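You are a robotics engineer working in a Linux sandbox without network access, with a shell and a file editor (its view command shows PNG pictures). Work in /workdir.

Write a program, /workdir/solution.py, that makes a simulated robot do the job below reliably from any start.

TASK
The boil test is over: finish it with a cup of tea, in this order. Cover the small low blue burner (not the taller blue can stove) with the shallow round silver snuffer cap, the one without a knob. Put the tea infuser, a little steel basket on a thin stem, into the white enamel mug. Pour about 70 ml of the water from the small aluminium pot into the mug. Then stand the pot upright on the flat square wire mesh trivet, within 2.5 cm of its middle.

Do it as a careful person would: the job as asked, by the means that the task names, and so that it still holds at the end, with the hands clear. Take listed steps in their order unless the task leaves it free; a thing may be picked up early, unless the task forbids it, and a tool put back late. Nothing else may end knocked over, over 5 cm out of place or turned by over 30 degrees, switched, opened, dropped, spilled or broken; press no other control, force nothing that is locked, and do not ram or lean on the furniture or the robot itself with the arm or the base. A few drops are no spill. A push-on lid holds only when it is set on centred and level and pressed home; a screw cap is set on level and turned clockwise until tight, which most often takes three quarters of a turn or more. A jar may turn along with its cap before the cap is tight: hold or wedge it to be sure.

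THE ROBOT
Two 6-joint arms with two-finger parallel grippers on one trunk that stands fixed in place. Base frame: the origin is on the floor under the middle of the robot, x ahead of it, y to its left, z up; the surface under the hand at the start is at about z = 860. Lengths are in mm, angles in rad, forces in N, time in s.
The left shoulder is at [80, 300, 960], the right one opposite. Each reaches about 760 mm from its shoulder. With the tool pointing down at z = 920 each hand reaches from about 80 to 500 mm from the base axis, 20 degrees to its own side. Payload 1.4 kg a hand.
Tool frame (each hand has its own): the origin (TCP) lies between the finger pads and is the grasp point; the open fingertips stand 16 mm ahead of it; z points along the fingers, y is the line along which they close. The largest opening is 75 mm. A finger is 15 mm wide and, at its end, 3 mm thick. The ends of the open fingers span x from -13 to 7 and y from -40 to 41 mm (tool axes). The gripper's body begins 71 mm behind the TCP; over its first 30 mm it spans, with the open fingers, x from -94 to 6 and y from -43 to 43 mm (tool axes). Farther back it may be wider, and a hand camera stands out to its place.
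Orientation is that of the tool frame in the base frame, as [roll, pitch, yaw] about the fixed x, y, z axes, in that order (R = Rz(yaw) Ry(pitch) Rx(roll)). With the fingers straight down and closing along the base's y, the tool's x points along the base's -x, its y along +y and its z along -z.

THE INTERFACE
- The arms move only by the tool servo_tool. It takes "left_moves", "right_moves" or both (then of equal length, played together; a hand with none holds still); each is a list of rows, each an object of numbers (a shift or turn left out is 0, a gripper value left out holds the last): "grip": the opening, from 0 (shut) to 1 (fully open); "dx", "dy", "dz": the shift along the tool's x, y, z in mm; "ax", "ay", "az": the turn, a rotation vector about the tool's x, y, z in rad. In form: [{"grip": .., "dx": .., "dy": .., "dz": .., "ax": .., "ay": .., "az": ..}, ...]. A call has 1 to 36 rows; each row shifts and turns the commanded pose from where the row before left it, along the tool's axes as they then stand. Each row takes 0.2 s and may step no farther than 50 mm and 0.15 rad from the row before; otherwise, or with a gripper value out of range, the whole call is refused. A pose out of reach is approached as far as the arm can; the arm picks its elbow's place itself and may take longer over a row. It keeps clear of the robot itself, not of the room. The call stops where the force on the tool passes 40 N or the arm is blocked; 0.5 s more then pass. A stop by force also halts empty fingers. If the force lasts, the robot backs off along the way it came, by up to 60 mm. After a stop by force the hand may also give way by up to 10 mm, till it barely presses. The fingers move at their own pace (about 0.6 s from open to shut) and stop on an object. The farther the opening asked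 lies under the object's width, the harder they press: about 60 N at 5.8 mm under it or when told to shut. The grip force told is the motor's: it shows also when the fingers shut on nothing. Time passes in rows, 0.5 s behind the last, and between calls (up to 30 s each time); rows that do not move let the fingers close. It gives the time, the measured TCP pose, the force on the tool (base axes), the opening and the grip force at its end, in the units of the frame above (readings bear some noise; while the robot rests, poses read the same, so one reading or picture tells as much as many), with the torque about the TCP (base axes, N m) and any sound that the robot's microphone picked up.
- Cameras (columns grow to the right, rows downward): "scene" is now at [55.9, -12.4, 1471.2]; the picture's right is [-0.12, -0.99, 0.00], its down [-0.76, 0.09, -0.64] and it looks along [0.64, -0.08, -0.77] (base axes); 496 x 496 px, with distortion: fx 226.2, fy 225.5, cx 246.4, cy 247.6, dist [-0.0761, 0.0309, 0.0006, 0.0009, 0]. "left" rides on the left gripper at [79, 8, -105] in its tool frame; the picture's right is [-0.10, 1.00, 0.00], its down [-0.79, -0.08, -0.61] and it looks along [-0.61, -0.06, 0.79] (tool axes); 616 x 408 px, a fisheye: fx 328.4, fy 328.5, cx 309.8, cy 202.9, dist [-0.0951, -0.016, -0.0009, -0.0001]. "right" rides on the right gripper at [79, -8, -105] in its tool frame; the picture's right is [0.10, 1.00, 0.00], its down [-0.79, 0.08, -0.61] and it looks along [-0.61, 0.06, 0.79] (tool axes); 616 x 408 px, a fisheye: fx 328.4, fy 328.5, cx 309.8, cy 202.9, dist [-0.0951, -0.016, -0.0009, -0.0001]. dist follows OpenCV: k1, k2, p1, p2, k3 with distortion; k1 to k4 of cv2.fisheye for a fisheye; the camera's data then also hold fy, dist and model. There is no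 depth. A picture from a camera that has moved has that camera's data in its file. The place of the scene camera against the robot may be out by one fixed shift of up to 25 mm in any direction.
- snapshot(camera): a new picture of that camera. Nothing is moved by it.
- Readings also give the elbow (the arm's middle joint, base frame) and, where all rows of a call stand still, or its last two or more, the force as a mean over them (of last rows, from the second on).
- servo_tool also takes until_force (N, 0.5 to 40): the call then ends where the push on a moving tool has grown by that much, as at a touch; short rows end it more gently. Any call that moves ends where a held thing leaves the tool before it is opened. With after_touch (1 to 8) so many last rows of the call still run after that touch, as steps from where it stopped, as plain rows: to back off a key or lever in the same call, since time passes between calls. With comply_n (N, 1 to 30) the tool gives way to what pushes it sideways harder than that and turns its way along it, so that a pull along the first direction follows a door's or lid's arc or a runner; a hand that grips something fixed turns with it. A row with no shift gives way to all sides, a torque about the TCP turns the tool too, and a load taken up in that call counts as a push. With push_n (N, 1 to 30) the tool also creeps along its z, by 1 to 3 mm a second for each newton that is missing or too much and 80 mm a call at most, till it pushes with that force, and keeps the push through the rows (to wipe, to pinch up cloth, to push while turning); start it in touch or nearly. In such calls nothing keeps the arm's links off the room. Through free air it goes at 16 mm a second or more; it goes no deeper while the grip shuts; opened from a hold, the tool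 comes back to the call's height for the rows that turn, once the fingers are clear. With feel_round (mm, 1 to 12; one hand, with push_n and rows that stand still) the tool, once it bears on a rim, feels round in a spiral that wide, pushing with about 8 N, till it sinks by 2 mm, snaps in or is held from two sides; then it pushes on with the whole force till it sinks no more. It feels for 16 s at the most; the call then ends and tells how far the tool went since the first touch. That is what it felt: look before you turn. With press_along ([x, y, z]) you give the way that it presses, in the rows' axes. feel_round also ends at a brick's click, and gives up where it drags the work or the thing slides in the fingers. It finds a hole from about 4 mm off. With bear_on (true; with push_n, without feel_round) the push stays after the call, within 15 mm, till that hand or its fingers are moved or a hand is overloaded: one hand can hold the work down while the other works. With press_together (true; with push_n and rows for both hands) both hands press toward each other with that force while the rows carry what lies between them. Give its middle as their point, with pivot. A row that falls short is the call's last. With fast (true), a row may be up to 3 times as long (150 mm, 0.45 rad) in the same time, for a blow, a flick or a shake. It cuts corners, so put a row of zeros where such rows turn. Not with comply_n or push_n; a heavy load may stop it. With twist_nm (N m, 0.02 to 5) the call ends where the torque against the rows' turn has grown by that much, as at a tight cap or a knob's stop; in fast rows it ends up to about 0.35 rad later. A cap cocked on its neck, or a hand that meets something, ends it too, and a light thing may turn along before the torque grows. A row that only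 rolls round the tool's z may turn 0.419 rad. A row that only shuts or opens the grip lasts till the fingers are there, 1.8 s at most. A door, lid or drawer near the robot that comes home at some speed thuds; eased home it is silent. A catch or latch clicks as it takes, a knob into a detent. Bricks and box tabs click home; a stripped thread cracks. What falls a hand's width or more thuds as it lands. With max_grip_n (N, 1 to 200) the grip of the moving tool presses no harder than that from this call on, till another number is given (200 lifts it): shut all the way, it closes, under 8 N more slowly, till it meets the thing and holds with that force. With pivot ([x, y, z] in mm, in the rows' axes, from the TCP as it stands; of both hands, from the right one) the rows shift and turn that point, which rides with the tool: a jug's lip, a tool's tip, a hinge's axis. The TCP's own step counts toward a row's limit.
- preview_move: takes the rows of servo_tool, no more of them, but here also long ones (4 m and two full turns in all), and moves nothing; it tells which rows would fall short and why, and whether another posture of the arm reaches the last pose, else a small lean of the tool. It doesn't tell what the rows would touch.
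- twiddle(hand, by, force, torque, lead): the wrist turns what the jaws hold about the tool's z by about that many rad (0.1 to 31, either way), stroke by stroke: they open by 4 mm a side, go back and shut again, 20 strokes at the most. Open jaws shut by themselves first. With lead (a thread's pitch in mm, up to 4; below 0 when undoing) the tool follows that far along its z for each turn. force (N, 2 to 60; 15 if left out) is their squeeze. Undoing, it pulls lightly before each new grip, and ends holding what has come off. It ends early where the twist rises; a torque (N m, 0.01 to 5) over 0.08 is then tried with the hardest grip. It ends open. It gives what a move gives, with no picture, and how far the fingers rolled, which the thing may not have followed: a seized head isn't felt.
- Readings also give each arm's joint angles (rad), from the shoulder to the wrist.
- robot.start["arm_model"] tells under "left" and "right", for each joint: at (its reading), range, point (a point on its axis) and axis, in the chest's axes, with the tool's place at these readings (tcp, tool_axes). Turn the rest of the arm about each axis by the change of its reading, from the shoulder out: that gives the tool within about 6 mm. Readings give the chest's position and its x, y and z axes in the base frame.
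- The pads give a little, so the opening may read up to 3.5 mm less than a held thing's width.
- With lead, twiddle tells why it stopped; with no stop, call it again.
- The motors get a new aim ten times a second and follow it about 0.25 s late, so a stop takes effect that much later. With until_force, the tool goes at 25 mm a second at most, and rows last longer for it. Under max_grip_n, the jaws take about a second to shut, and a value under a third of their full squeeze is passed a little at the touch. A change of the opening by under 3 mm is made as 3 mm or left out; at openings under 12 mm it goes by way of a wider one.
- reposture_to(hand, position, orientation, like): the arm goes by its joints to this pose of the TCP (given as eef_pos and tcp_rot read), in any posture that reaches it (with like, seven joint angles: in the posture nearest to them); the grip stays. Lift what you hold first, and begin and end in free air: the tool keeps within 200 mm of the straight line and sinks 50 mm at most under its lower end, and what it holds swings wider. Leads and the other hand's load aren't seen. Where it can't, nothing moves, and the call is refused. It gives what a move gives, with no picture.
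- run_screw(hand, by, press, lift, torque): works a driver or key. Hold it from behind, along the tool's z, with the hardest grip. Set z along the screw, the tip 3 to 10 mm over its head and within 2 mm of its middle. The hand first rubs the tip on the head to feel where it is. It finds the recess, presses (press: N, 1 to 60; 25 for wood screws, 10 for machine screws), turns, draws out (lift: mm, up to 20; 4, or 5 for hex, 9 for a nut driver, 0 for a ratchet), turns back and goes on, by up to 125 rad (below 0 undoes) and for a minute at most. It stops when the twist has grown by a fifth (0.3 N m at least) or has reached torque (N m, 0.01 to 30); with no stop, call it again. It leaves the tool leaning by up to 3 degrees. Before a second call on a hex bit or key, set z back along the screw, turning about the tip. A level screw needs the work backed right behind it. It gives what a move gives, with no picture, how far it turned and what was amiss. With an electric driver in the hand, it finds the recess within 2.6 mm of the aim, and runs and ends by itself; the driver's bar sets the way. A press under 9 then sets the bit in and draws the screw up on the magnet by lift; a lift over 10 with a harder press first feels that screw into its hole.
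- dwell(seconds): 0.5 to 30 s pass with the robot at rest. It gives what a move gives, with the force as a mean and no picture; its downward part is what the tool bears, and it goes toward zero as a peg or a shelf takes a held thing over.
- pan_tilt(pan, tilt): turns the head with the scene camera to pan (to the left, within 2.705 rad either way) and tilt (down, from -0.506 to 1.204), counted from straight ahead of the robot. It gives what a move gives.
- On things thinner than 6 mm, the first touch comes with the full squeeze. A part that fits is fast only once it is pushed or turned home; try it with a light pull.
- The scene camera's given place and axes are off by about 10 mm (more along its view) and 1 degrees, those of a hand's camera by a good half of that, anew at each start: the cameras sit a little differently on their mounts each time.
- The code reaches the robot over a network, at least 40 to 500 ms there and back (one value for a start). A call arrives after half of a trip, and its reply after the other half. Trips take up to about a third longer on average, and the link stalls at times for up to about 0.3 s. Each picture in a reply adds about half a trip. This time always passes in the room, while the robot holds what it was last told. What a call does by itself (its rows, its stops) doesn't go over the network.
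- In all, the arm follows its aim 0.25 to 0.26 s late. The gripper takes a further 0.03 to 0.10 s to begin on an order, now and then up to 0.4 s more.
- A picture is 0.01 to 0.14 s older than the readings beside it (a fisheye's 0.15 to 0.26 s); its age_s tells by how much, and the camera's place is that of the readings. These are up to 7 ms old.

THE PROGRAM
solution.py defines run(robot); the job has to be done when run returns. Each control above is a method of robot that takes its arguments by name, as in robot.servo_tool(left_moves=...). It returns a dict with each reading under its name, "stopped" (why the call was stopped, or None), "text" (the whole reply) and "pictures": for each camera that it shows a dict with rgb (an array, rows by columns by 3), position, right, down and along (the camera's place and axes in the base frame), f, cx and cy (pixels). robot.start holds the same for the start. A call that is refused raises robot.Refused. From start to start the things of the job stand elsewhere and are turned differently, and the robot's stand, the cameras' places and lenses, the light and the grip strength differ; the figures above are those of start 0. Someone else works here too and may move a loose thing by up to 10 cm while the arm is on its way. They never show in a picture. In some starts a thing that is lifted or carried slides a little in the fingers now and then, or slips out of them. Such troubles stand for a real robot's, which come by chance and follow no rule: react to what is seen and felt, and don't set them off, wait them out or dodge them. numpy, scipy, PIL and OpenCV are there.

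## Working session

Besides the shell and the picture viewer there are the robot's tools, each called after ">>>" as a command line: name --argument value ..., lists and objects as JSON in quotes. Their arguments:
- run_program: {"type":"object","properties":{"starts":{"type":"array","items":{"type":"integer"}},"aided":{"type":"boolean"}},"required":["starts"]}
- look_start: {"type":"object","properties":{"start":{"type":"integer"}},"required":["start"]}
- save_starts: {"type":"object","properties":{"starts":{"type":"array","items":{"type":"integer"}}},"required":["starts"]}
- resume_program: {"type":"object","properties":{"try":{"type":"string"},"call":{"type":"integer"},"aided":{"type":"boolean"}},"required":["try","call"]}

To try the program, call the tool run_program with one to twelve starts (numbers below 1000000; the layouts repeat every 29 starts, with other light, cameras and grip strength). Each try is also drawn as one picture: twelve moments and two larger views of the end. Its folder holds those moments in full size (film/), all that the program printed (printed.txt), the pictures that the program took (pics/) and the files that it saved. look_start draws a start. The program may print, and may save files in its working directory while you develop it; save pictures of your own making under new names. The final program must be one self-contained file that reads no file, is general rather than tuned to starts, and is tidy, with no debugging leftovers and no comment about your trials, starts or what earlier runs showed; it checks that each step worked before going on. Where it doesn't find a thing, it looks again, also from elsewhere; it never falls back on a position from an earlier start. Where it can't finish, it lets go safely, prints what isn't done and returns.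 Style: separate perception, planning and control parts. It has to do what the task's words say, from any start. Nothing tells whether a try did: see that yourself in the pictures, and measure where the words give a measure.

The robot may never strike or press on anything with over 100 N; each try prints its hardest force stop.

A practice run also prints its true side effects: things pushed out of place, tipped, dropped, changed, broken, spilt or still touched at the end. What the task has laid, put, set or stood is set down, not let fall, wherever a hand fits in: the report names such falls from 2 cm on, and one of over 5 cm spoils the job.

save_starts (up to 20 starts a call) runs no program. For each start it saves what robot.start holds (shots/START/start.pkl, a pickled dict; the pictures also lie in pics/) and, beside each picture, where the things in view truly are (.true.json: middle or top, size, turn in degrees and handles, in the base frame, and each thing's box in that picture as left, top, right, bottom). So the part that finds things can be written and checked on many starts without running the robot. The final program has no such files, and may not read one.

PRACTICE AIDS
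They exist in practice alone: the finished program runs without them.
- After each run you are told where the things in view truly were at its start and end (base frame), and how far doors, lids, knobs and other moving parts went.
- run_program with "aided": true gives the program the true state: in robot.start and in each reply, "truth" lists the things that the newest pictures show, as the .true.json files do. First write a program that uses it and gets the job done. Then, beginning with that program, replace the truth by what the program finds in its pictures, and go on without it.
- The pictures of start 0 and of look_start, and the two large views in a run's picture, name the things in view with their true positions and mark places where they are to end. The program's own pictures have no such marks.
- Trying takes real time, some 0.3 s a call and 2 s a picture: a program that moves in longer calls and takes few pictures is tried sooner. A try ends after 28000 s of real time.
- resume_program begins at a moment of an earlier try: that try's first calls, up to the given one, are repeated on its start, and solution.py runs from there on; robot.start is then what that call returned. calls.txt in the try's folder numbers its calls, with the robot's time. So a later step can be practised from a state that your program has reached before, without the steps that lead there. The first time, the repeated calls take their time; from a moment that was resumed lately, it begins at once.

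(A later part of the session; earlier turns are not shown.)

```bash
cd /workdir/dev && cat src/3_things.py
```

```text
# ======================================================================================
# Perception: the things of the job
# ======================================================================================

def ramp(value, zero, one):
    return np.clip((value - zero) / (one - zero), 0, 1)


def thin_dips(image):
    return cv2.morphologyEx(image, cv2.MORPH_BLACKHAT, np.ones((7, 7), np.uint8))


class Cues:
    """Colour classes and edge directions of a picture; the bench's wood is the reference for light and colour."""

    WOOD = np.array([1.26, 0.91, 0.83], np.float32)

    def __init__(self, photo):
        self.rgb = (photo.rgb.astype(np.float32) + 4) / (photo.wood + 4) * self.WOOD
        r, g, b = np.moveaxis(blur(self.rgb, 0.7) + 0.05, -1, 0)
        light, redness = (r + g + b) / 3 - 0.05, np.log(r / g)
        grey = ramp(redness, 0.24, 0.12) * ramp(np.abs(np.log(b / g)), 0.35, 0.2)
        blue = ramp(np.log(b / np.maximum(r, g)), 0.15, 0.4)
        white = grey * ramp(light, 0.85, 1.15)
        self.classes = dict(
            blue=blue, grey=grey, dark=ramp(light, 0.8, 0.5), lit=ramp(light, 0.45, 0.75),
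            metal=grey * ramp(light, 0.4, 0.7), dull=ramp(light, 1.1, 0.8) * (1 - blue),
            line=ramp(np.log(blur(r, 3) / r), 0.02, 0.15) * ramp(np.log(b / g), -0.03, 0.06),
            wire=np.tanh((thin_dips(redness) + thin_dips(np.log(r)) * ramp(blur(white, 5), 0.5, 0.8)) / 0.15))
        self.fields = {}

    def edges(self, sigma):
        """The colour gradient's doubled angle as a vector, with its square as the third channel."""
        if sigma not in self.fields:
            gy, gx = np.gradient(np.log(blur(self.rgb, sigma) + 0.15), axis=(0, 1))
            gx, gy = (sigma * (2 * g - g.mean(-1, keepdims=True)) for g in (gx, gy))
            self.fields[sigma] = np.stack([gx * gx - gy * gy, 2 * gx * gy, gx * gx + gy * gy], -1).mean(-2)
        return self.fields[sigma]


@lru_cache(maxsize=10)
def recent_cues(photo):
    return Cues(photo)


def arc(radius, height, first=-180, last=180, pieces=24):
    """Points (radius, angle, height) round a thing's axis; angle 0 faces the camera, 90 degrees is its outline."""
    return np.column_stack(np.broadcast_arrays(radius, np.linspace(first, last, pieces + 1) * DEG, height))


def sides(radii, low, high, pieces=4):
    heights = np.linspace(low, high, pieces + 1)
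    return [np.column_stack(np.broadcast_arrays(radii, angle * DEG, heights)) for angle in (-90, 90)]


def loop(radius, reach, low, high):
    """The middle line (radius, height) of a handle."""
    angles = np.linspace(12, 168, 11) * DEG
    return np.column_stack([radius + reach * np.sin(angles), (low + high + (high - low) * np.cos(angles)) / 2]).tolist()


def facing(points, view, feet, axes):
    """Where such points lie for each supposed foot and axis of the thing; seen from below, a rim's outline is its near side."""
    axes = np.broadcast_to(axes, feet.shape)
    eye_height = ((view.pose.pos - feet) * axes).sum(-1, keepdims=True)
    toward = view.pose.pos - feet - axes * eye_height
    distance = np.linalg.norm(toward, axis=-1, keepdims=True) + 1e-6
    radius, angle, height = points.T
    angle = angle - np.sin(angle) * np.arcsin(np.minimum(radius / distance, 0.8))
    near = radius * np.cos(angle)
    local = np.stack(np.broadcast_arrays(np.where(height > eye_height, abs(near), near), radius * np.sin(angle), height), -1)
    return feet[:, None] + local @ np.stack([toward / distance, np.cross(axes, toward / distance), axes], 1)


def edges_along(view, lines, sigma, power=1.0):
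    """For each piece of the lines: how well an edge of the view runs along it, and whether it is in sight."""
    pixels = view.project(lines)
    middle = (pixels[:, 1:] + pixels[:, :-1]) / 2
    dx, dy = np.moveaxis(unit(np.diff(pixels, axis=1) + 1e-9), -1, 0)
    c, s, energy = np.moveaxis(sample(view.cues.edges(sigma), middle), -1, 0)
    return (c * (dy * dy - dx * dx) - 2 * s * dx * dy) / (energy + 0.012 ** 2) ** power, sample(view.clear, middle)


@dataclass(frozen=True, eq=False)
class Shape:
    """A round thing. Its pose is that of its foot, with z along its axis and x toward its handle."""

    name: str
    floor: float    # the height of what it stands on at first
    body: list      # cylinders (radius, from height, to height)
    lines: list     # the edges that it shows
    colours: list   # colour classes, each with the points that have it
    handle: list = ()  # its handle's middle line (radius, height)

    LEAST_TIP = 5 * DEG  # one view can't tell a smaller one from none

    @property
    def radius(self):
        return self.body[0][0]

    @property
    def height(self):
        return self.body[-1][2]

    def outlines(self, view, pose):
        for radius, low, high in self.body:
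            rings = facing(np.vstack([arc(radius, low), arc(radius, high)]), view, pose.pos[None], pose.z)
            yield cv2.convexHull(view.project(rings[0]).astype(np.float32))[:, 0]

    def in_sight(self, view, pose):
        return self.edge_fit(view, pose.pos[None], pose.z)[1][0]

    def colour_fit(self, view, feet, axes):
        fit = 1.0
        for name, points in self.colours:
            pixels = view.project(facing(points, view, feet, axes))
            seen = sample(view.clear, pixels)
            share = ((sample(view.cues.classes[name], pixels) * seen).sum(1) + 0.3) / (seen.sum(1) + 0.6)
            fit = fit * (0.1 + 0.9 * share)
        return fit ** 0.5

    def edge_fit(self, view, feet, axes, sigma=1.0, power=1.0):
        parts = [edges_along(view, facing(line, view, feet, axes), sigma, power) for line in self.lines]
        along, seen = (np.hstack(part) for part in zip(*parts))
        return (along * seen).mean(1) / np.maximum(seen.mean(1), 0.75), seen.mean(1)

    def fit(self, views, feet, axes=UP):
        """The fit of each supposed foot and axis, over the views that show it."""
        axes = np.broadcast_to(axes, feet.shape)
        corners = np.vstack([*sides(self.radius, 0, self.height, 1), [0, 0, self.height / 2]])
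        total, weight = np.zeros(len(feet)), np.zeros(len(feet))
        for view in views:
            sight = sample(view.clear, view.project(facing(corners, view, feet, axes))).mean(1) > 0.55
            if not sight.any():
                continue
            colour = np.zeros(len(feet))
            colour[sight] = self.colour_fit(view, feet[sight], axes[sight])
            sigmas = view.edge_width(feet)
            for sigma in np.unique(sigmas[colour > 0.35]):
                some = (colour > 0.35) & (sigmas == sigma)
                total[some] += colour[some] * self.edge_fit(view, feet[some], axes[some], float(sigma))[0]
            weight += sight
        return total / np.maximum(weight, np.sqrt(len(views)))

    def find(self, views, centre, reach):
        """The fit and pose of the best standing place within reach of a centre."""
        span = np.arange(-reach, reach + 1, 3.5)
        feet = centre + lattice(span, span, [0])
        feet = feet[on_bench(feet)]
        foot, fit = climb(lambda f: self.fit(views, f), feet[self.fit(views, feet).argmax()], [2, 2, 0], 3)
        return fit, Pose(foot, np.eye(3))

    def pinpoint(self, view, pose, hinge=None):
        """The fit and pose that one close view gives near a supposed pose.

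        A thing in the hand can't have moved along the hinge, the line between the pads, but may have tipped about it.
        """
        middle = pose.apply(UP * self.height / 2)
        ray = unit(middle - view.pose.pos)
        side = unit(np.cross(ray, pose.z)) if hinge is None else hinge
        basis = np.array([side, np.cross(side, ray), ray])
        spacing = np.array([1, 1, 3, 0 if hinge is None else 3 * DEG])
        counts = (10, 10, 2, 0) if hinge is None else (2, 16, 5, 9)

        def placed(steps):
            axes = Rotation.from_rotvec(steps[:, 3:] * side).apply(pose.z)
            return middle + steps[:, :3] @ basis - axes * self.height / 2, axes

        def score(steps, sigma=0.8):
            surprise = np.linalg.norm(steps / [12, 12, 12, 12 * DEG], axis=1) ** 2
            trust = 1 - 0.15 * surprise / (1 + surprise) - 0.05 * (steps[:, 3] != 0)
            return self.edge_fit(view, *placed(steps), sigma, 0.65)[0] * trust

        grid = lattice(*(np.arange(-n, n + 1) for n in counts)) * spacing
        starts = [np.zeros(4), *grid[score(grid, 1.5).argsort()[-6:]]]
        best, _ = max((climb(score, start, spacing / 2, 3) for start in starts), key=lambda one: one[1])
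        if 0 < abs(best[3]) < self.LEAST_TIP:
            best, _ = climb(score, best * [1, 1, 1, 0], spacing * [1, 1, 1, 0], 4)
        feet, axes = placed(best[None])
        fit = self.edge_fit(view, feet, axes, 1.5)[0] * (self.colour_fit(view, feet, axes) if hinge is None else 0.85)
        return fit[0], Pose(feet[0], turn(best[3] * side) @ pose.R)

    def with_handle(self, views, pose):
        """The pose turned to where the views show the handle, or to where they can't see it."""
        bearings = np.arange(-180, 180, 3) * DEG
        radius, height = np.transpose(self.handle)
        lines = pose.pos + heading(bearings)[:, None] * radius[:, None] + height[:, None] * UP
        evidence = np.zeros(len(bearings))
        for view in views:
            along, seen = edges_along(view, lines, float(view.edge_width(pose.pos)))
            beside = edges_along(view.without(*self.outlines(view, pose), margin=1), lines, 1.0)[1]
            in_front = heading(bearings) @ (view.pose.pos - pose.pos) > 1.5 * self.radius
            evidence += ((along - 0.15) * np.where(in_front[:, None], seen, beside)).mean(1)
        self.__dict__['ev'] = evidence  #DEV
        return Pose(pose.pos, turn(UP * bearings[gaussian_filter1d(evidence, 1.5, mode="wrap").argmax()]))


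class Mesh:
    """The trivet, a flat square of crossed wires."""

    name, floor, radius, height = "trivet", BENCH_Z, 40.0, 2.0
    body = handle = ()
    WIRES = np.linspace(-38, 38, 7)
    CELL = 1.5

    def outlines(self, view, pose):
        return []

    def in_sight(self, view, pose):
        return sample(view.clear, view.project(pose.apply(lattice(self.WIRES, self.WIRES, [1])))).mean()

    def pattern(self, yaw):
        span = np.arange(-60, 61, self.CELL)
        local = (level_grid(span, span, 0) @ turn(UP * yaw))[..., :2]
        off_wire = np.abs(local[..., None] - self.WIRES).min((-1, -2))
        wires = (np.exp(-(off_wire / 1.5) ** 2) * (np.abs(local).max(-1) < 40)).astype(np.float32)
        return wires - blur(wires, 4)

    def find(self, views, centre, reach):
        span = np.arange(-reach - 60, reach + 61, self.CELL)
        grid = level_grid(centre[0] + span, centre[1] + span, BENCH_Z + 1)
        total, weight = np.zeros((2, len(span), len(span)), np.float32)
        for view in views:
            pixels = view.project(grid)
            seen = sample(view.clear, pixels) * on_bench(grid) * (300 / np.linalg.norm(grid - view.pose.pos, axis=-1)) ** 4
            total += sample(view.cues.classes["wire"], pixels) * seen
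            weight += seen
        wires, seen = total / (weight + 1e-6), (weight > 1e-3).astype(np.float32)
        wires = (wires - blur(wires, 4) / (blur(seen, 4) + 1e-6)) * seen
        spread = np.sqrt(cv2.boxFilter(wires ** 2 + 0.03 ** 2, -1, (65, 65), normalize=False))[40:-40, 40:-40]
        found = []
        for yaw in np.arange(0, 90, 2.5) * DEG:
            pattern = self.pattern(yaw)
            shown = cv2.matchTemplate(seen + 0.1, pattern ** 2, cv2.TM_CCORR)
            fits = cv2.matchTemplate(wires, pattern, cv2.TM_CCORR) / spread / np.sqrt(shown)
            _, fit, _, (j, i) = cv2.minMaxLoc(fits)
            found.append((fit, Pose(grid[i + 40, j + 40] - UP, turn(UP * yaw))))
        return max(found, key=lambda one: one[0])


CAP = Shape("snuffer cap", SHEET_Z, [(32.3, 0, 19)],
            [arc(31.3, 19, 95, 265, 12), arc(30.3, 19, -85, 85, 10), arc(31.8, 0, -85, 85, 12), *sides(32.3, 2, 16, 5)],
            [("metal", np.vstack([arc(r, 18, pieces=6)[1:] for r in (10, 24)]))])
BURNER = Shape("burner", SHEET_Z, [(24.5, 0, 22)],
               [arc(24.2, 17.5, 95, 265, 10), arc(24.2, 16.5, -85, 85, 10), arc(24.1, 0.8, -85, 85, 10), *sides(24.2, 2, 16, 10)],
               [("blue", np.vstack([arc(24.2, z, -60, 60, 4) for z in (6, 11)])), ("dull", arc(19.5, 18.5, pieces=10)[1:]),
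                ("lit", np.vstack([arc(34, 0, -90, 90, 4), arc(32, 22, 100, 260, 6)]))])
POT = Shape("pot", SHEET_Z, [(34, 0, 20), (33, 20, 58.7)],
            [arc(32.6, 58.5, 95, 265, 12), arc(31.3, 58.2, -90, 90, 10), arc(31, 54.7, -80, 80, 6),
             arc(33.3, 0.3, -85, 85, 14), *sides(np.linspace(33.9, 30.7, 8), 5, 50, 7)],
            [("metal", arc(32, 58, pieces=12)[1:]), ("grey", arc(29, 52, 120, 240, 6)), ("dull", arc(29, 50, 120, 240, 6))],
            loop(31.5, 18, 16, 43.5))
MUG = Shape("mug", BENCH_Z, [(43, 0, 80)],
            [arc(43, 78.5), arc(39.5, 78.5), arc(39.5, 1.5, -85, 85, 12), *sides(40.6, 8, 72, 6)],
            [("grey", arc(33, 78.5, 60, 300, 8)), ("line", arc(41.4, 78.5, pieces=16)[1:])],
            loop(41, 32, 24, 78))
STEM = Shape("infuser's stem", BENCH_Z, [(2, 32, 83), (5, 83, 105)],
             [*sides(4.8, 85, 103, 4), arc(3.8, 104.8, 120, 240, 2), arc(4.4, 83.2, -60, 60, 2), *sides(1.8, 50, 80, 4)],
             [("dark", sides(0, 88, 101, 3)[0]), ("grey", sides(0, 88, 101, 3)[0]), ("lit", np.vstack(sides(11, 60, 100, 3)))])
INFUSER = Shape("infuser", BENCH_Z, [(14.5, 0, 32), *STEM.body],
                [arc(14.5, 31.5, pieces=12), arc(13.8, 0.5, -80, 80, 5), *sides(14, 3, 28, 3), *STEM.lines],
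                [("metal", arc(9, 33, -130, 130, 6)), *STEM.colours])
TRIVET = Mesh()


class Water:
    """The water in the pot, whose bore narrows from the floor to the neck."""

    FLOOR, LIP = 1.5, np.array([31.5, 58.3])
    LOPSIDED = np.array([-1.1, -1.65, 0])  # how far the water's edge lies off the pot's axis near the floor
    HEAD = 6.5  # how high the water stands over the lip in a brisk pour

    @staticmethod
    def bore(height):
        return np.interp(height, [5, 52], [33.0, 29.8])

    @classmethod
    def below(cls, level, tilt=0.0):
        """The volume under a surface that stands this high over the pot's foot."""
        heights = np.arange(cls.FLOOR + 0.025, cls.LIP[1], 0.05)
        bore = cls.bore(heights)
        dry = np.clip((heights * np.cos(tilt) - level) / (bore * np.sin(tilt) + 1e-9), -1, 1)
        return (bore ** 2 * (np.arccos(dry) - dry * np.sqrt(1 - dry ** 2))).sum() * 0.05 / 1000

    @classmethod
    def kept(cls, tilt, head):
        """The most that the pot holds at a tilt."""
        return cls.below(cls.LIP @ [-np.sin(tilt), np.cos(tilt)] + head, tilt)

    @classmethod
    def tilt_keeping(cls, volume, head=HEAD):
        ends = 0, 95 * DEG
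        volume = np.clip(volume, cls.kept(ends[1], head), cls.kept(ends[0], head))
        return brentq(lambda tilt: cls.kept(tilt, head) - volume, *ends)

    @classmethod
    def measure(cls, view, pose):
        """The volume that the water's edge on the pot's far wall gives, or None; edges below it are seen through the water."""
        heights = np.arange(cls.FLOOR, 46, 0.25)
        wall = np.vstack([facing(arc(cls.bore(h) + 2 * deep, h, 110, 250, 40), view, pose.apply([cls.LOPSIDED * deep ** 2]), UP)
                          for h, deep in zip(heights, (cls.LIP[1] - heights) / 50)])
        rays = view.pose.pos - wall
        at_rim = wall + rays * (cls.LIP[1] - heights)[:, None, None] / rays[..., 2:]
        pixels = view.project(wall)
        seen = sample(view.clear, pixels) * (apart(at_rim, pose.pos) < cls.LIP[0] - 3.5)
        light = sample(np.log(view.cues.rgb.mean(-1)), pixels)
        both = seen[:-8] * seen[8:]
        step = (np.tanh((light[:-8] - light[8:]) / 0.15) * both).sum(1) / (both.sum(1) + 5)
        view.prof = heights[4:-4], step  #DEV
        edges = find_peaks(step, height=max(0.31, 0.55 * step.max()), prominence=0.1)[0]
        return cls.below(heights[4 + edges[-1]]) if len(edges) else None


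class World:
    """Where the things were last seen."""

    FAINT, SEEN, SURE = 0.22, 0.3, 0.45

    def __init__(self):
        self.at, self.joined, self.doubtful = {}, {}, set()

    def join(self, inner, outer):
        """From now on the inner thing goes wherever the outer one is seen."""
        self.joined[inner] = outer

    def loose(self):
        return [shape for shape in self.at if shape not in self.joined]

    def move(self, shape, pose):
        for inner, outer in self.joined.items():
            if outer is shape:
                self.at[inner] = self.at[inner].shifted((pose.pos - self.at[shape].pos) * [1, 1, 0])
        self.at[shape] = pose

    def in_sight(self, shape, view):
        return shape.in_sight(self.unhidden(view, shape), self.at[shape])

    def unhidden(self, view, shape):
        """The view without what stands in front of the thing."""
        def distance(one):
            return np.linalg.norm(self.at[one].apply(UP * one.height) - view.pose.pos)

        nearer = [other for other, pose in self.at.items()
                  if distance(other) < distance(shape) and (pose.pos - view.pose.pos) @ view.pose.z > 0]
        return view.without(*(outline for other in nearer for outline in other.outlines(view, self.at[other])), margin=1)

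    def search(self, shape, views):
        """Looks for the thing all over the bench."""
        fit, pose = shape.find(views, np.array([560, 0, shape.floor]), 460)
        print(f"  search {shape.name} {fit:.2f}", pose.pos)  #DEV
        if fit > self.FAINT:
            self.move(shape, shape.with_handle(views, pose) if shape.handle else pose)
        return fit > self.FAINT

    def track(self, shape, view, sight=0.6, near=300):
        """Looks for the thing at its place, and round about if it should show there but doesn't; tells if it shows.

        A small change of place is believed only if it is seen from above and from near enough.
        """
        last = self.at[shape]
        centre = last.pos
        view = self.unhidden(view, shape)
        if shape.in_sight(view, last) < sight:
            return False
        fit, pose = shape.find([view], centre, 14)
        note = f"{fit:.2f}"  #DEV
        if fit < self.SURE:
            other_fit, other = shape.find([view], centre, 126)
            note += f" sight {shape.in_sight(view, last):.1f} wide {other_fit:.2f}"  #DEV
            if other_fit > max(self.SURE, 1.6 * fit) and shape.in_sight(view, other) > sight + 0.1:
                fit, pose = other_fit, other
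        DEV.tracks.append(f"{shape.name[:3]} {note} {(pose.pos - centre)[:2].round().astype(int)}")  #DEV
        shift, ray = pose.pos - centre, unit(view.pose.pos - centre)
        moved = np.linalg.norm(np.cross(shift, ray)) > 10 or np.linalg.norm(shift) > 25
        from_above = ray[2] > 0.45 and apart(view.pose.pos, centre) < near
        if fit < self.SEEN or moved:
            self.doubtful.add(shape)
        if fit > self.SEEN and (moved and fit > self.SURE or from_above):
            self.move(shape, Pose(pose.pos, pose.R if shape is TRIVET else last.R))
        return fit > self.SEEN
```

```bash
cd /workdir/dev && cat src/4_kin.py src/5_plan.py
```

```text
# ======================================================================================
# Planning: the arm
# ======================================================================================

TOOL_DOWN = np.diag([-1.0, 1.0, -1.0])


def tool_axes(yaw, lean, roll=0.0):
    """Fingers down, then leaned toward the heading yaw; without roll they close along a level line."""
    return turn(UP * yaw) @ turn([0, -lean, 0]) @ TOOL_DOWN @ turn(UP * roll)


class Kinematics:
    """One arm: a turret, three parallel joints and a two-joint wrist."""

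    JOINTS = [0, 1, 3, 4, 5, 6]
    LINK_WEIGHTS = np.array([0, 14, 10, 4.5, 4, 7])
    # Joint offsets, sag per N m, backlash, turn of the camera's mount, shift of the arm's foot.
    ERROR_SPREADS = np.r_[DEG * np.r_[0.6, 0.7, 0.7, 3, 1.8, 2.8, 0.05, 0.08, 0.35, 0.2, [0.08] * 6, [0.4] * 3], 3, 3, 3]

    def __init__(self, model, chest):
        self.at, self.range, self.axis = (np.array(model[k])[self.JOINTS] for k in ("at", "range", "axis"))
        self.point = p = np.array(model["point"])[self.JOINTS] + chest
        self.tool = Pose(np.array(model["tcp"]) + chest, turn(turn_vector(np.transpose(model["tool_axes"]))))
        wrist = p[4] + self.axis[4] * np.dot(p[5] - p[4], self.axis[4])
        self.wrist = self.tool.inverse().apply(wrist)
        self.base = np.array([p[0][0], p[0][1], p[1][2]])
        self.offset, self.upper, self.fore, self.link = np.linalg.norm(np.diff([self.base, *p[1:4], wrist], axis=0), axis=1)
        self.kink = self.at[2] - np.arccos(unit(p[2] - p[1]) @ unit(p[3] - p[2]))
        self.sign = np.sign(self.axis[0][2])
        self.trimmed = 0.85 * self.jacobian(self.at, self.tool.pos) * np.repeat([1, 0], 3)[:, None]

    def chain(self, q):
        """The joints' points and axes, and the tool's pose."""
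        points, axes = np.vstack([self.point, self.tool.pos]), np.vstack([self.axis, self.tool.R.T])
        for i in range(6):
            T = turn(axes[i] * (q[i] - self.at[i]))
            points[i + 1:] = (points[i + 1:] - points[i]) @ T.T + points[i]
            axes[i + 1:] = axes[i + 1:] @ T.T
        return points[:6], axes[:6], Pose(points[6], axes[6:].T)

    def forward(self, q):
        return self.chain(q)[2]

    def inverse(self, tool):
        """The joint angles for a pose, and how much reach is then left."""
        w = tool.apply(self.wrist) - self.base
        yaw = bearing(w)
        M = turn(-yaw * UP) @ tool.R @ TOOL_DOWN
        pitch, side, roll = np.arctan2(M[0, 2], M[2, 2]), -np.arcsin(M[1, 2]), np.arctan2(M[1, 0], M[1, 1])
        out = np.hypot(w[0], w[1]) - self.offset + self.link * np.sin(pitch)
        up = w[2] + self.link * np.cos(pitch)
        span = np.hypot(out, up)
        bend = np.arccos(np.clip((span ** 2 - self.upper ** 2 - self.fore ** 2) / (2 * self.upper * self.fore), -1, 1))
        shoulder = np.arctan2(out, up) - np.arctan2(self.fore * np.sin(bend), self.upper + self.fore * np.cos(bend))
        elbow, s = bend + self.kink, self.sign
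        q = np.array([s * yaw, shoulder, elbow, np.pi + pitch - shoulder - elbow, np.pi / 2 - s * side, -s * roll])
        return q, self.upper + self.fore - span

    def jacobian(self, q, point):
        points, axes, _ = self.chain(q)
        return np.vstack([np.cross(axes, point - points).T, axes.T])

    def error_basis(self, q, slack, point):
        """How each unknown of the arm's error shifts and turns a point of the hand.

        In the arm's first posture the joints' offsets turn the tool, but hardly shift it: that part is trimmed out.
        """
        points, axes, tool = self.chain(q)
        middles = (points + np.vstack([points[1:], tool.pos])) / 2
        moments = [np.cross(middles[i:] - points[i], -UP).T @ self.LINK_WEIGHTS[i:] @ axes[i] / 1000 for i in range(6)]
        joints = self.jacobian(q, point)
        mount = np.vstack([np.cross(tool.R.T, point - tool.pos).T, tool.R])
        return np.hstack([joints - self.trimmed, (joints * moments)[:, 1:5], joints * slack, mount, np.eye(6)[:, :3]])


class ArmModel:
    """An arm's kinematics together with what the bench map knows of its errors."""

    SPARE_REACH = 8.0

    def __init__(self, side, kinematics, bench):
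        self.side, self.kin, self.bench = side, kinematics, bench
        self.mount = None

    def error(self, q, point, slack=0.0):
        return self.bench.error(self.side, self.kin.error_basis(q, slack, point))

    def as_read(self, tool, slack=0.0):
        """What the arm reads when its tool truly has this pose."""
        read = tool
        for _ in range(2):
            read = tool + -self.error(self.kin.inverse(read)[0], read.pos, slack)
        return read

    def reaches(self, tool, spare=SPARE_REACH):
        def leeway(pose):
            q, left = self.kin.inverse(pose)
            low, high = self.kin.range.T
            return min(left - spare, 150 * np.minimum(q - low, high - q).min() - min(spare, 7))

        rough = leeway(tool)
        return (rough if abs(rough) > 40 else leeway(self.as_read(tool))) > 0

    def outward(self, place):
        return bearing(place - self.kin.base)

    def easy_pose(self, place, lean=0.0, swing=0.0, roll=0.0):
        """A pose at this place that leans no more than asked for, or than it must."""
        for needed in np.arange(lean, 80 * DEG, 2 * DEG):
            tool = Pose(np.asarray(place, float), tool_axes(self.outward(place) + swing, needed, roll))
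            if self.reaches(tool):
                return tool
        return None


# ======================================================================================
# Planning: grasps, paths and the pour
# ======================================================================================

@dataclass(frozen=True)
class Load:
    """A thing in the hand, with its pose in tool axes."""

    shape: Shape
    pose: Pose

    def tool_for(self, thing):
        return thing @ self.pose.inverse()

    @property
    def hand_yaw(self):
        """Which way the hand faces, in the thing's axes."""
        return bearing(np.cross(self.pose.R[1], UP))


@dataclass(frozen=True)
class Margin:
    room: float   # from the things round about
    reach: float  # left to the arm, which gets unsteady when it is stretched out
    tip: int      # how many degrees a load may be tipped so that it gets farther


EASY = [Margin(24, 24, 0), Margin(13, 24, 0), Margin(24, 14, 0), Margin(13, 14, 0), Margin(13, 14, 4), Margin(13, 14, 8)]
TIGHT = [Margin(13, 9, 8), Margin(6, 14, 11), Margin(6, 9, 11)]
LEAST = Margin(3, ArmModel.SPARE_REACH, 11)


@lru_cache(maxsize=None)
def hand_balls(gap):
    """Balls (x, y, z, radius) in tool axes that cover the fingers, the gripper, the wrist and the camera."""
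    finger = np.array([[1, 2, 11, 6], [-2, 3, 0, 8], [-6, 4, -16, 13], [-4, 8, -38, 14], [-28, 5, -36, 14], [-4, 12, -62, 16]])
    body = [[x, y, -88, 25] for x in (-15, -45, -72) for y in (-25, 25)] + [[-44, 0, z, 40] for z in (-130, -170)]
    racks = [[-2, y, -68, 12] for y in (-30, -10, 10, 30)]
    camera = [[83, -7, -112, 14], [83, 7, -112, 14], [68, 0, -135, 12], [50, 0, -150, 12], [25, 0, -160, 12]]
    return np.vstack([(finger + [0, gap / 2, 0, 0]) * [1, side, 1, 1] for side in (-1, 1)] + [body, racks, camera])


@lru_cache(maxsize=None)
def thing_balls(shape):
    """Balls in the thing's own axes that cover its wall and its handle."""
    wall = [[*(heading(angle) * (radius - 2) + UP * height), 2]
            for radius, low, high in shape.body
            for height in np.linspace(low + 2, high - 2, int((high - low) / 8) + 1)
            for angle in np.linspace(0, 2 * np.pi, int(radius * 0.8), endpoint=False)]
    return np.array(wall + [[radius, 0, height, 5] for radius, height in shape.handle])


def posts(shape, pose):
    """Upright cylinders (x, y, top, radius) that cover a thing."""
    tipped = np.sqrt(max(1 - pose.z[2] ** 2, 0))
    body = [[*(pose.apply(UP * height) + UP * radius * tipped), radius]
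            for radius, low, high in shape.body for height in np.linspace(high, low, 1 + int(tipped * (high - low) / 6))]
    return body + [[*pose.apply([radius, 0, height + 3]), 9] for radius, height in shape.handle[1:6:2]]


class Planner:
    """Chooses poses and paths that an arm reaches and that keep clear of the things on the bench."""

    CARRY_Z, TRAVEL_Z = BENCH_Z + 28, BENCH_Z + 125
    NEAREST_X = 400  # things are kept well back from the bench's front edge
    AMPLE_ROOM, FAIR_ROOM, SCANT_ROOM = 24, 13, 5
    SWINGS = np.arange(-70, 71, 5) * DEG
    APPROACH = 42.0
    LENS = np.array([79.0, 0.0, -105.0])

    def __init__(self, model, things, ignore=()):
        self.model, self.things = model, things
        self.posts = np.array([post for shape, pose in things.items() if shape not in ignore for post in posts(shape, pose)]
                              + [[0, 0, 0, 0]])

    def ignoring(self, *shapes):
        return Planner(self.model, self.things, shapes)

    def supposing(self, shape, foot):
        return Planner(self.model, {**self.things, shape: Pose(foot, self.things[shape].R)})

    @staticmethod
    def balls(tool, load=None, hand=True):
        parts = [(tool, hand_balls(OPENING))] if hand else []
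        if load:
            parts.append((tool @ load.pose, thing_balls(load.shape)))
        return np.vstack([pose.apply(balls[:, :3]) for pose, balls in parts]), np.hstack([balls[:, 3] for _, balls in parts])

    def beside_posts(self, centres):
        return np.maximum(apart(centres[:, None], self.posts[:, :3]) - self.posts[:, 3], 0)

    def lens_room(self, tool):
        """The camera's clearance from the bench, which counts for more as the bench is flat and well known."""
        return 2.5 * (tool.apply(self.LENS)[2] - 14 - SHEET_Z)

    def room(self, tool, load=None):
        """The clearance of the hand and its load from the things and the bench."""
        centres, radii = self.balls(tool, load)
        gaps = np.hypot(self.beside_posts(centres), np.maximum(centres[:, 2:] - self.posts[:, 2], 0)).min(1) - radii
        return min(gaps.min(), self.lens_room(tool))

    def lift_for_room(self, tool, load, room):
        centres, radii = self.balls(tool, load)
        overlap = (radii[:, None] + room) ** 2 - self.beside_posts(centres) ** 2
        return np.where(overlap > 0, self.posts[:, 2] + np.sqrt(np.abs(overlap)) - centres[:, 2:], 0).max()

    def lowest(self, tool, load=None):
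        centres, radii = self.balls(tool, load)
        return (centres[:, 2] - radii).min()

    def drawn_in(self, tool):
        """The pose, or the nearest one toward or away from the shoulder that is within reach."""
        outward = heading(self.model.outward(tool.pos))
        for back in sorted(np.arange(-60, 200, 4), key=abs):
            if self.model.reaches(tool.shifted(-back * outward)):
                return tool.shifted(-back * outward)
        return None

    def way_up(self, tool, load=None):
        """Poses from this one upward, as far as the arm gets, till all of the hand and its load is over all the things."""
        rise = self.TRAVEL_Z - self.lowest(tool, load)
        way = [tool]
        for step in np.linspace(0, rise, int(np.ceil(max(rise, 0) / 20)) + 1)[1:]:
            way.append(self.drawn_in(tool.shifted(UP * step)) or way[-1])
        return way

    def skim(self, start, end, load, height, bow):
        """The risk and the poses of a way, bowed to one side, on which the load keeps a height and hops over what it meets."""
        step, aside = end - start, heading(bearing(end.pos - start.pos) + np.pi / 2)
        count = int(np.hypot(apart(start.pos, end.pos), 2.2 * bow) / 14 + np.linalg.norm(step[3:]) / 0.2) + 2
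        way = [(start + step * part).shifted(aside * bow * np.sin(np.pi * part)) for part in np.linspace(0, 1, count)]
        feet = np.array([tool.apply(load.pose.pos) for tool in way])
        way = [tool.shifted(UP * (height - foot[2])) for tool, foot in zip(way, feet)]
        over_clutter = self.model.bench.off_clutter(feet) < load.shape.radius + 20
        lifts = maximum_filter1d(np.maximum([self.lift_for_room(tool, load, self.AMPLE_ROOM) for tool in way], 22 * over_clutter), 3)
        over_things = self.beside_posts(feet).min(1) < load.shape.radius + 10
        astray = (feet[:, 0] < self.NEAREST_X) | (feet[:, 0] > feet[[0, -1], 0].max() + 10)
        risk = 25 + 20 * (lifts > 0) + lifts ** 2 / 25 + 200 * (astray | over_clutter | over_things)
        return risk.sum(), [tool.shifted(UP * lift) for tool, lift in zip(way, lifts)]

    def route(self, start, end, load):
        """A way to carry a load without tipping it: low over the bench, and round things rather than over them."""
        at_ends = min(self.room(start, load), self.room(end, load)) - 1
        bows = [bow for bow in (0, 40, -40, 80, -80, 130, -130) if abs(bow) <= 0.8 * apart(start.pos, end.pos)]
        for height in np.linspace(self.CARRY_Z, self.TRAVEL_Z, 3):
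            ways = sorted((self.skim(start, end, load, height, bow) for bow in bows), key=lambda one: one[0])
            for room, (_, way) in product((self.FAIR_ROOM, self.SCANT_ROOM), ways[:4]):
                way = [self.drawn_in(tool) for last, goal in zip([start] + way, way + [end]) for tool in last.steps_to(goal, 15.5)]
                if all(tool and self.room(tool, load) >= min(room, at_ends) for tool in way):
                    return way
        return None

    def high_route(self, start, end, load):
        return self.way_up(start, load)[1:] + self.way_up(end, load)[::-1]

    def swing(self, start, end):
        """A way for the empty hand over the top of all the things; it goes by the joints, which keeps it within reach."""
        up, down, kin = self.way_up(start), self.way_up(end)[::-1], self.model.kin
        between = np.linspace(kin.inverse(up[-1])[0], kin.inverse(down[0])[0], 7)[1:-1]
        return up[1:] + [self.way_up(self.drawn_in(pose) or pose)[-1] for pose in map(kin.forward, between)] + down

    def viewpoint(self, place, radius, swing=0.0, roll=0.0, steepest=55 * DEG):
        """A pose from which the camera sees a place from close by and from above; a rolled hand looks down more steeply."""
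        yaw = self.model.outward(place) + swing
        choices = product(np.arange(170, 450, 20), np.arange(30 * DEG, steepest, 3 * DEG))
        for distance, elevation in sorted(choices, key=lambda choice: choice[0] - 8 * choice[1] / DEG):
            size = np.arctan(radius / distance)
            spot = unit(np.array([-np.tan(6 * DEG + size + 0.07 * abs(roll)), np.tan(36 * DEG - size) * -np.sin(roll), 1]))
            ahead, aside, up = tool_axes(0, 0, roll) @ spot
            out = np.sqrt(np.cos(elevation) ** 2 - aside ** 2)
            axes = tool_axes(yaw - np.arctan2(aside, out), np.arctan2(out, np.sin(elevation)) - np.arctan2(ahead, -up), roll)
            tool = Pose(place - axes @ (distance * spot + self.model.mount.pos), axes)
            if self.model.reaches(tool) and self.lowest(tool) > BENCH_Z + 65 and self.room(tool) > self.AMPLE_ROOM:
                return tool
        return None

    def backed_off(self, tool):
        return self.drawn_in(tool.shifted(-self.APPROACH * tool.z))

    def approachable(self, tool, margin):
        """Whether the empty hand can come down to a pose and leave it again."""
        if not self.model.reaches(tool, margin.reach) or self.room(tool) < margin.room:
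            return False
        back = self.backed_off(tool)
        return back is not None and all(self.room(pose) >= margin.room for pose in [tool + (back - tool) / 2] + self.way_up(back))

    def grasps(self, shape, holds):
        """All ways to take a thing, each with its cost."""
        thing, style = self.things[shape], GRASP_STYLES[shape]
        outward = self.model.outward(thing.pos)
        for swing, lean, hold in product(self.SWINGS, np.arange(*style.leans, 2) * DEG, holds):
            axes = tool_axes(outward + swing, lean)
            cost = hold.cost + abs(lean / DEG - style.best_lean) + 0.25 * abs(swing) / DEG
            off_handle = np.arccos(min(abs(axes[:, 1] @ thing.R[:, 0]), 1)) / DEG
            if off_handle >= hold.off_handle:
                yield cost + max(1.45 * hold.off_handle - off_handle, 0), Pose(thing.apply(hold.point) - axes @ hold.pad, axes)

    def standing(self, load, thing, margin):
        """The tool's pose that sets the load down so; at the end of the arm's reach, tipped a little and just short of it."""
        hinge, descent = load.tool_for(thing).R[:, 1], UP * GRASP_STYLES[load.shape].descent
        tools = [load.tool_for(thing + np.r_[UP, -hinge * DEG] * tip) for tip in range(margin.tip + 1)]
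        for tool, farther in zip(tools, tools[1:]):
            if self.model.reaches(tool.shifted(descent), 14) or self.lens_room(farther) < margin.room:
                return tool
        return tools[-1]

    def over(self, load, foot, margin):
        """The tool's poses from which the load can be lowered to stand at a place, the best first."""
        facing_out = self.model.outward(foot) - load.hand_yaw
        planner = self.ignoring(load.shape, *(shape for shape, pose in self.things.items() if apart(pose.pos, foot) < 25))
        for swing in sorted(self.SWINGS, key=abs):
            tool = self.standing(load, Pose(foot, turn(UP * (facing_out + swing))), margin)
            above = tool.shifted(UP * GRASP_STYLES[load.shape].descent)
            if self.model.reaches(above, margin.reach) and planner.approachable(tool, margin):
                yield above

    def first_with_route(self, start, goals, load):
        return next((goal for goal in islice(goals, 6) if self.route(start, goal, load)), None)

    def free_places(self, shape):
        """Places nearer to the robot where the thing could stand for a while, the handiest first."""
        here = self.things[shape].pos
        feet = lattice(np.arange(self.NEAREST_X, max(here[0] - 50, 520), 20), np.arange(-160, 161, 20), [BENCH_Z])
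        others = self.ignoring(shape).beside_posts(feet).min(1)
        room = np.min([others, apart(feet, self.things[TRIVET].pos) - 25, self.model.bench.off_clutter(feet)], 0) - shape.radius
        cost = (0.2 * np.abs(feet[:, 1]) if shape is INFUSER else 0.5 * apart(feet, here)) - np.minimum(others, 110)
        return [feet[i] for i in cost.argsort() if room[i] > 30 and apart(feet[i], here) > 45]

    def pours(self, load, last_tilt, spare_reach):
        """The pours that the arm can do with the pot held so, the best first."""
        mug, infuser = self.things[MUG].pos, self.things[INFUSER].apply(UP * 100)
        hand_yaw, outward = load.hand_yaw, self.model.outward(mug)
        choices = []
        for swing, aside in product(self.SWINGS[::2], np.arange(-55, 56, 11) * DEG):
            pour = Pour(self, load, turn(UP * (outward + swing - hand_yaw)), heading(outward + swing + aside))
            off_handle = abs(wrap(hand_yaw + aside)) / DEG
            off_stream = min(apart(infuser, mug + pour.way * along) for along in (-25, -10, 5, 20))
            cost = (np.interp(off_handle, [25, 60], [100, 0]) + np.interp(off_stream, [5, 16], [50, 0])
                    + 0.2 * abs(swing) / DEG + 0.2 * abs(abs(aside) / DEG - 35))
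            choices.append((cost, pour))
        for _, pour in sorted(choices, key=lambda choice: choice[0]):
            DEV.pour_cost = round(_)  #DEV
            if all(self.model.reaches(pour.tool(tilt), spare_reach) for tilt in np.linspace(last_tilt + 3 * DEG, 0, 6)):
                yield pour


@dataclass(frozen=True)
class Pour:
    """The pot tips toward a level direction, about its lip, low over the mug."""

    planner: Planner
    load: Load
    upright: np.ndarray
    way: np.ndarray

    STEP = 2.9 * DEG

    def tool(self, tilt, ahead=16.0):
        """The tool's pose at a tilt, with the lip so far past the mug's middle."""
        tipping = turn(np.cross(UP, self.way) * tilt)
        lip = self.planner.things[MUG].pos + UP * MUG.height + self.way * ahead
        pot = Pose(lip - tipping @ (self.way * Water.LIP[0] + UP * Water.LIP[1]), tipping @ self.upright)
        tool = self.load.tool_for(pot)
        return tool.shifted(UP * self.planner.lift_for_room(tool, self.load, 10))

    def stroke(self, first, last):
        """A pose for each row. A slow stream would cling to the wall, so the pot tips briskly, and sharply back to drip off."""
        tilts = np.linspace(first, last, int(np.clip((last - first) / self.STEP + 1.5, 3, 27)))[1:]
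        forth = [(tilt, np.interp(tilt - first, [0, 10 * DEG], [16, 4])) for tilt in tilts]
        back = [(max(last - by * DEG, 0), ahead) for by, ahead in [(12, 9), (25, 26), (37, 44)] + [(45, 38)] * 6]
        return [self.tool(*where) for where in forth + back]


@dataclass(frozen=True)
class Hold:
    pad: tuple             # a point between the pads, in tool axes
    point: tuple           # the point of the thing that it goes to
    cost: float = 0
    off_handle: float = 0  # the least angle between the fingers' closing line and the thing's handle, in degrees


@dataclass(frozen=True)
class GraspStyle:
    leans: tuple          # range of the hand's lean, in degrees
    best_lean: float
    force: float
    widths: tuple         # the openings at which the thing may be held
    descent: float        # how far it comes straight down to its goal
    holds: tuple
    far_holds: tuple = ()  # these reach farther, but serve only to bring the thing closer


GRASP_STYLES = {
    CAP: GraspStyle(leans=(20, 60), best_lean=38, force=20, widths=(63,), descent=28,
                    holds=(Hold((-1, 0, 7), (0, 0, 14.5)), Hold((-2, 0, 11), (0, 0, 14), 8)),
                    far_holds=(Hold((0, 0, 12), (0, 0, 19), 20),)),
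    INFUSER: GraspStyle(leans=(14, 58), best_lean=28, force=25, widths=(10,), descent=88,
                        holds=(Hold((-1, 0, 6), (0, 0, 95)),)),
    POT: GraspStyle(leans=(36, 76), best_lean=46, force=60, widths=(63, 8.5), descent=20,
                    holds=(Hold((-1, 0, 3), (0, 0, 43), 0, 33), Hold((-2, 0, 7), (0, 0, 45), 8, 33)),
                    far_holds=(Hold((0, 0, 11), (0, 0, 59), 25), Hold((0, 0, 10), (44, 0, 36), 0, 65))),
}


def goals_at(foot):
    return lambda planner, load, margin: planner.over(load, foot, margin)


def choose_grasp(planners, shape, goals, margins, far=False):
    """The planner and pose of the roomiest and cheapest grasp with which the thing can be taken to one of its goals."""
    holds = GRASP_STYLES[shape].holds + GRASP_STYLES[shape].far_holds * far
    choices = [(cost, planner, tool) for planner in (one.ignoring(shape) for one in planners)
               for cost, tool in planner.grasps(shape, holds) if planner.model.kin.inverse(tool)[1] > -30]
    useless = set()
    for margin, (cost, planner, tool) in product(margins, sorted(choices, key=lambda choice: choice[0])):
        load = Load(shape, tool.inverse() @ planner.things[shape])
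        hold = (margin, planner, *load.pose.pos.round(1))
        if hold not in useless and planner.approachable(tool, margin):
            ends = list(islice(goals(planner, load, margin), 2))
            if not ends:
                useless.add(hold)
            elif planner.first_with_route(tool, ends, load):
                DEV.plan = (margin.room, margin.reach, round(cost))  #DEV
                return planner, tool
    return None


def plan_taking(planners, shape, goals, movable):
    """What to pick up next and how, and the free place that it goes to if it is only moved to make the taking easier."""
    for margins in (EASY, EASY + TIGHT):
        choice = choose_grasp(planners, shape, goals, margins)
        if choice:
            return shape, choice, None
        for moved in movable:
            for foot in planners[0].free_places(moved)[:20:4]:
                if choose_grasp([planner.supposing(moved, foot) for planner in planners], shape, goals, margins[-1:]):
                    choice = choose_grasp(planners, moved, goals_at(foot), margins, far=True)
                    if choice:
                        return moved, choice, foot
    raise Trouble(f"the {shape.name} can't be taken to its place")
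```

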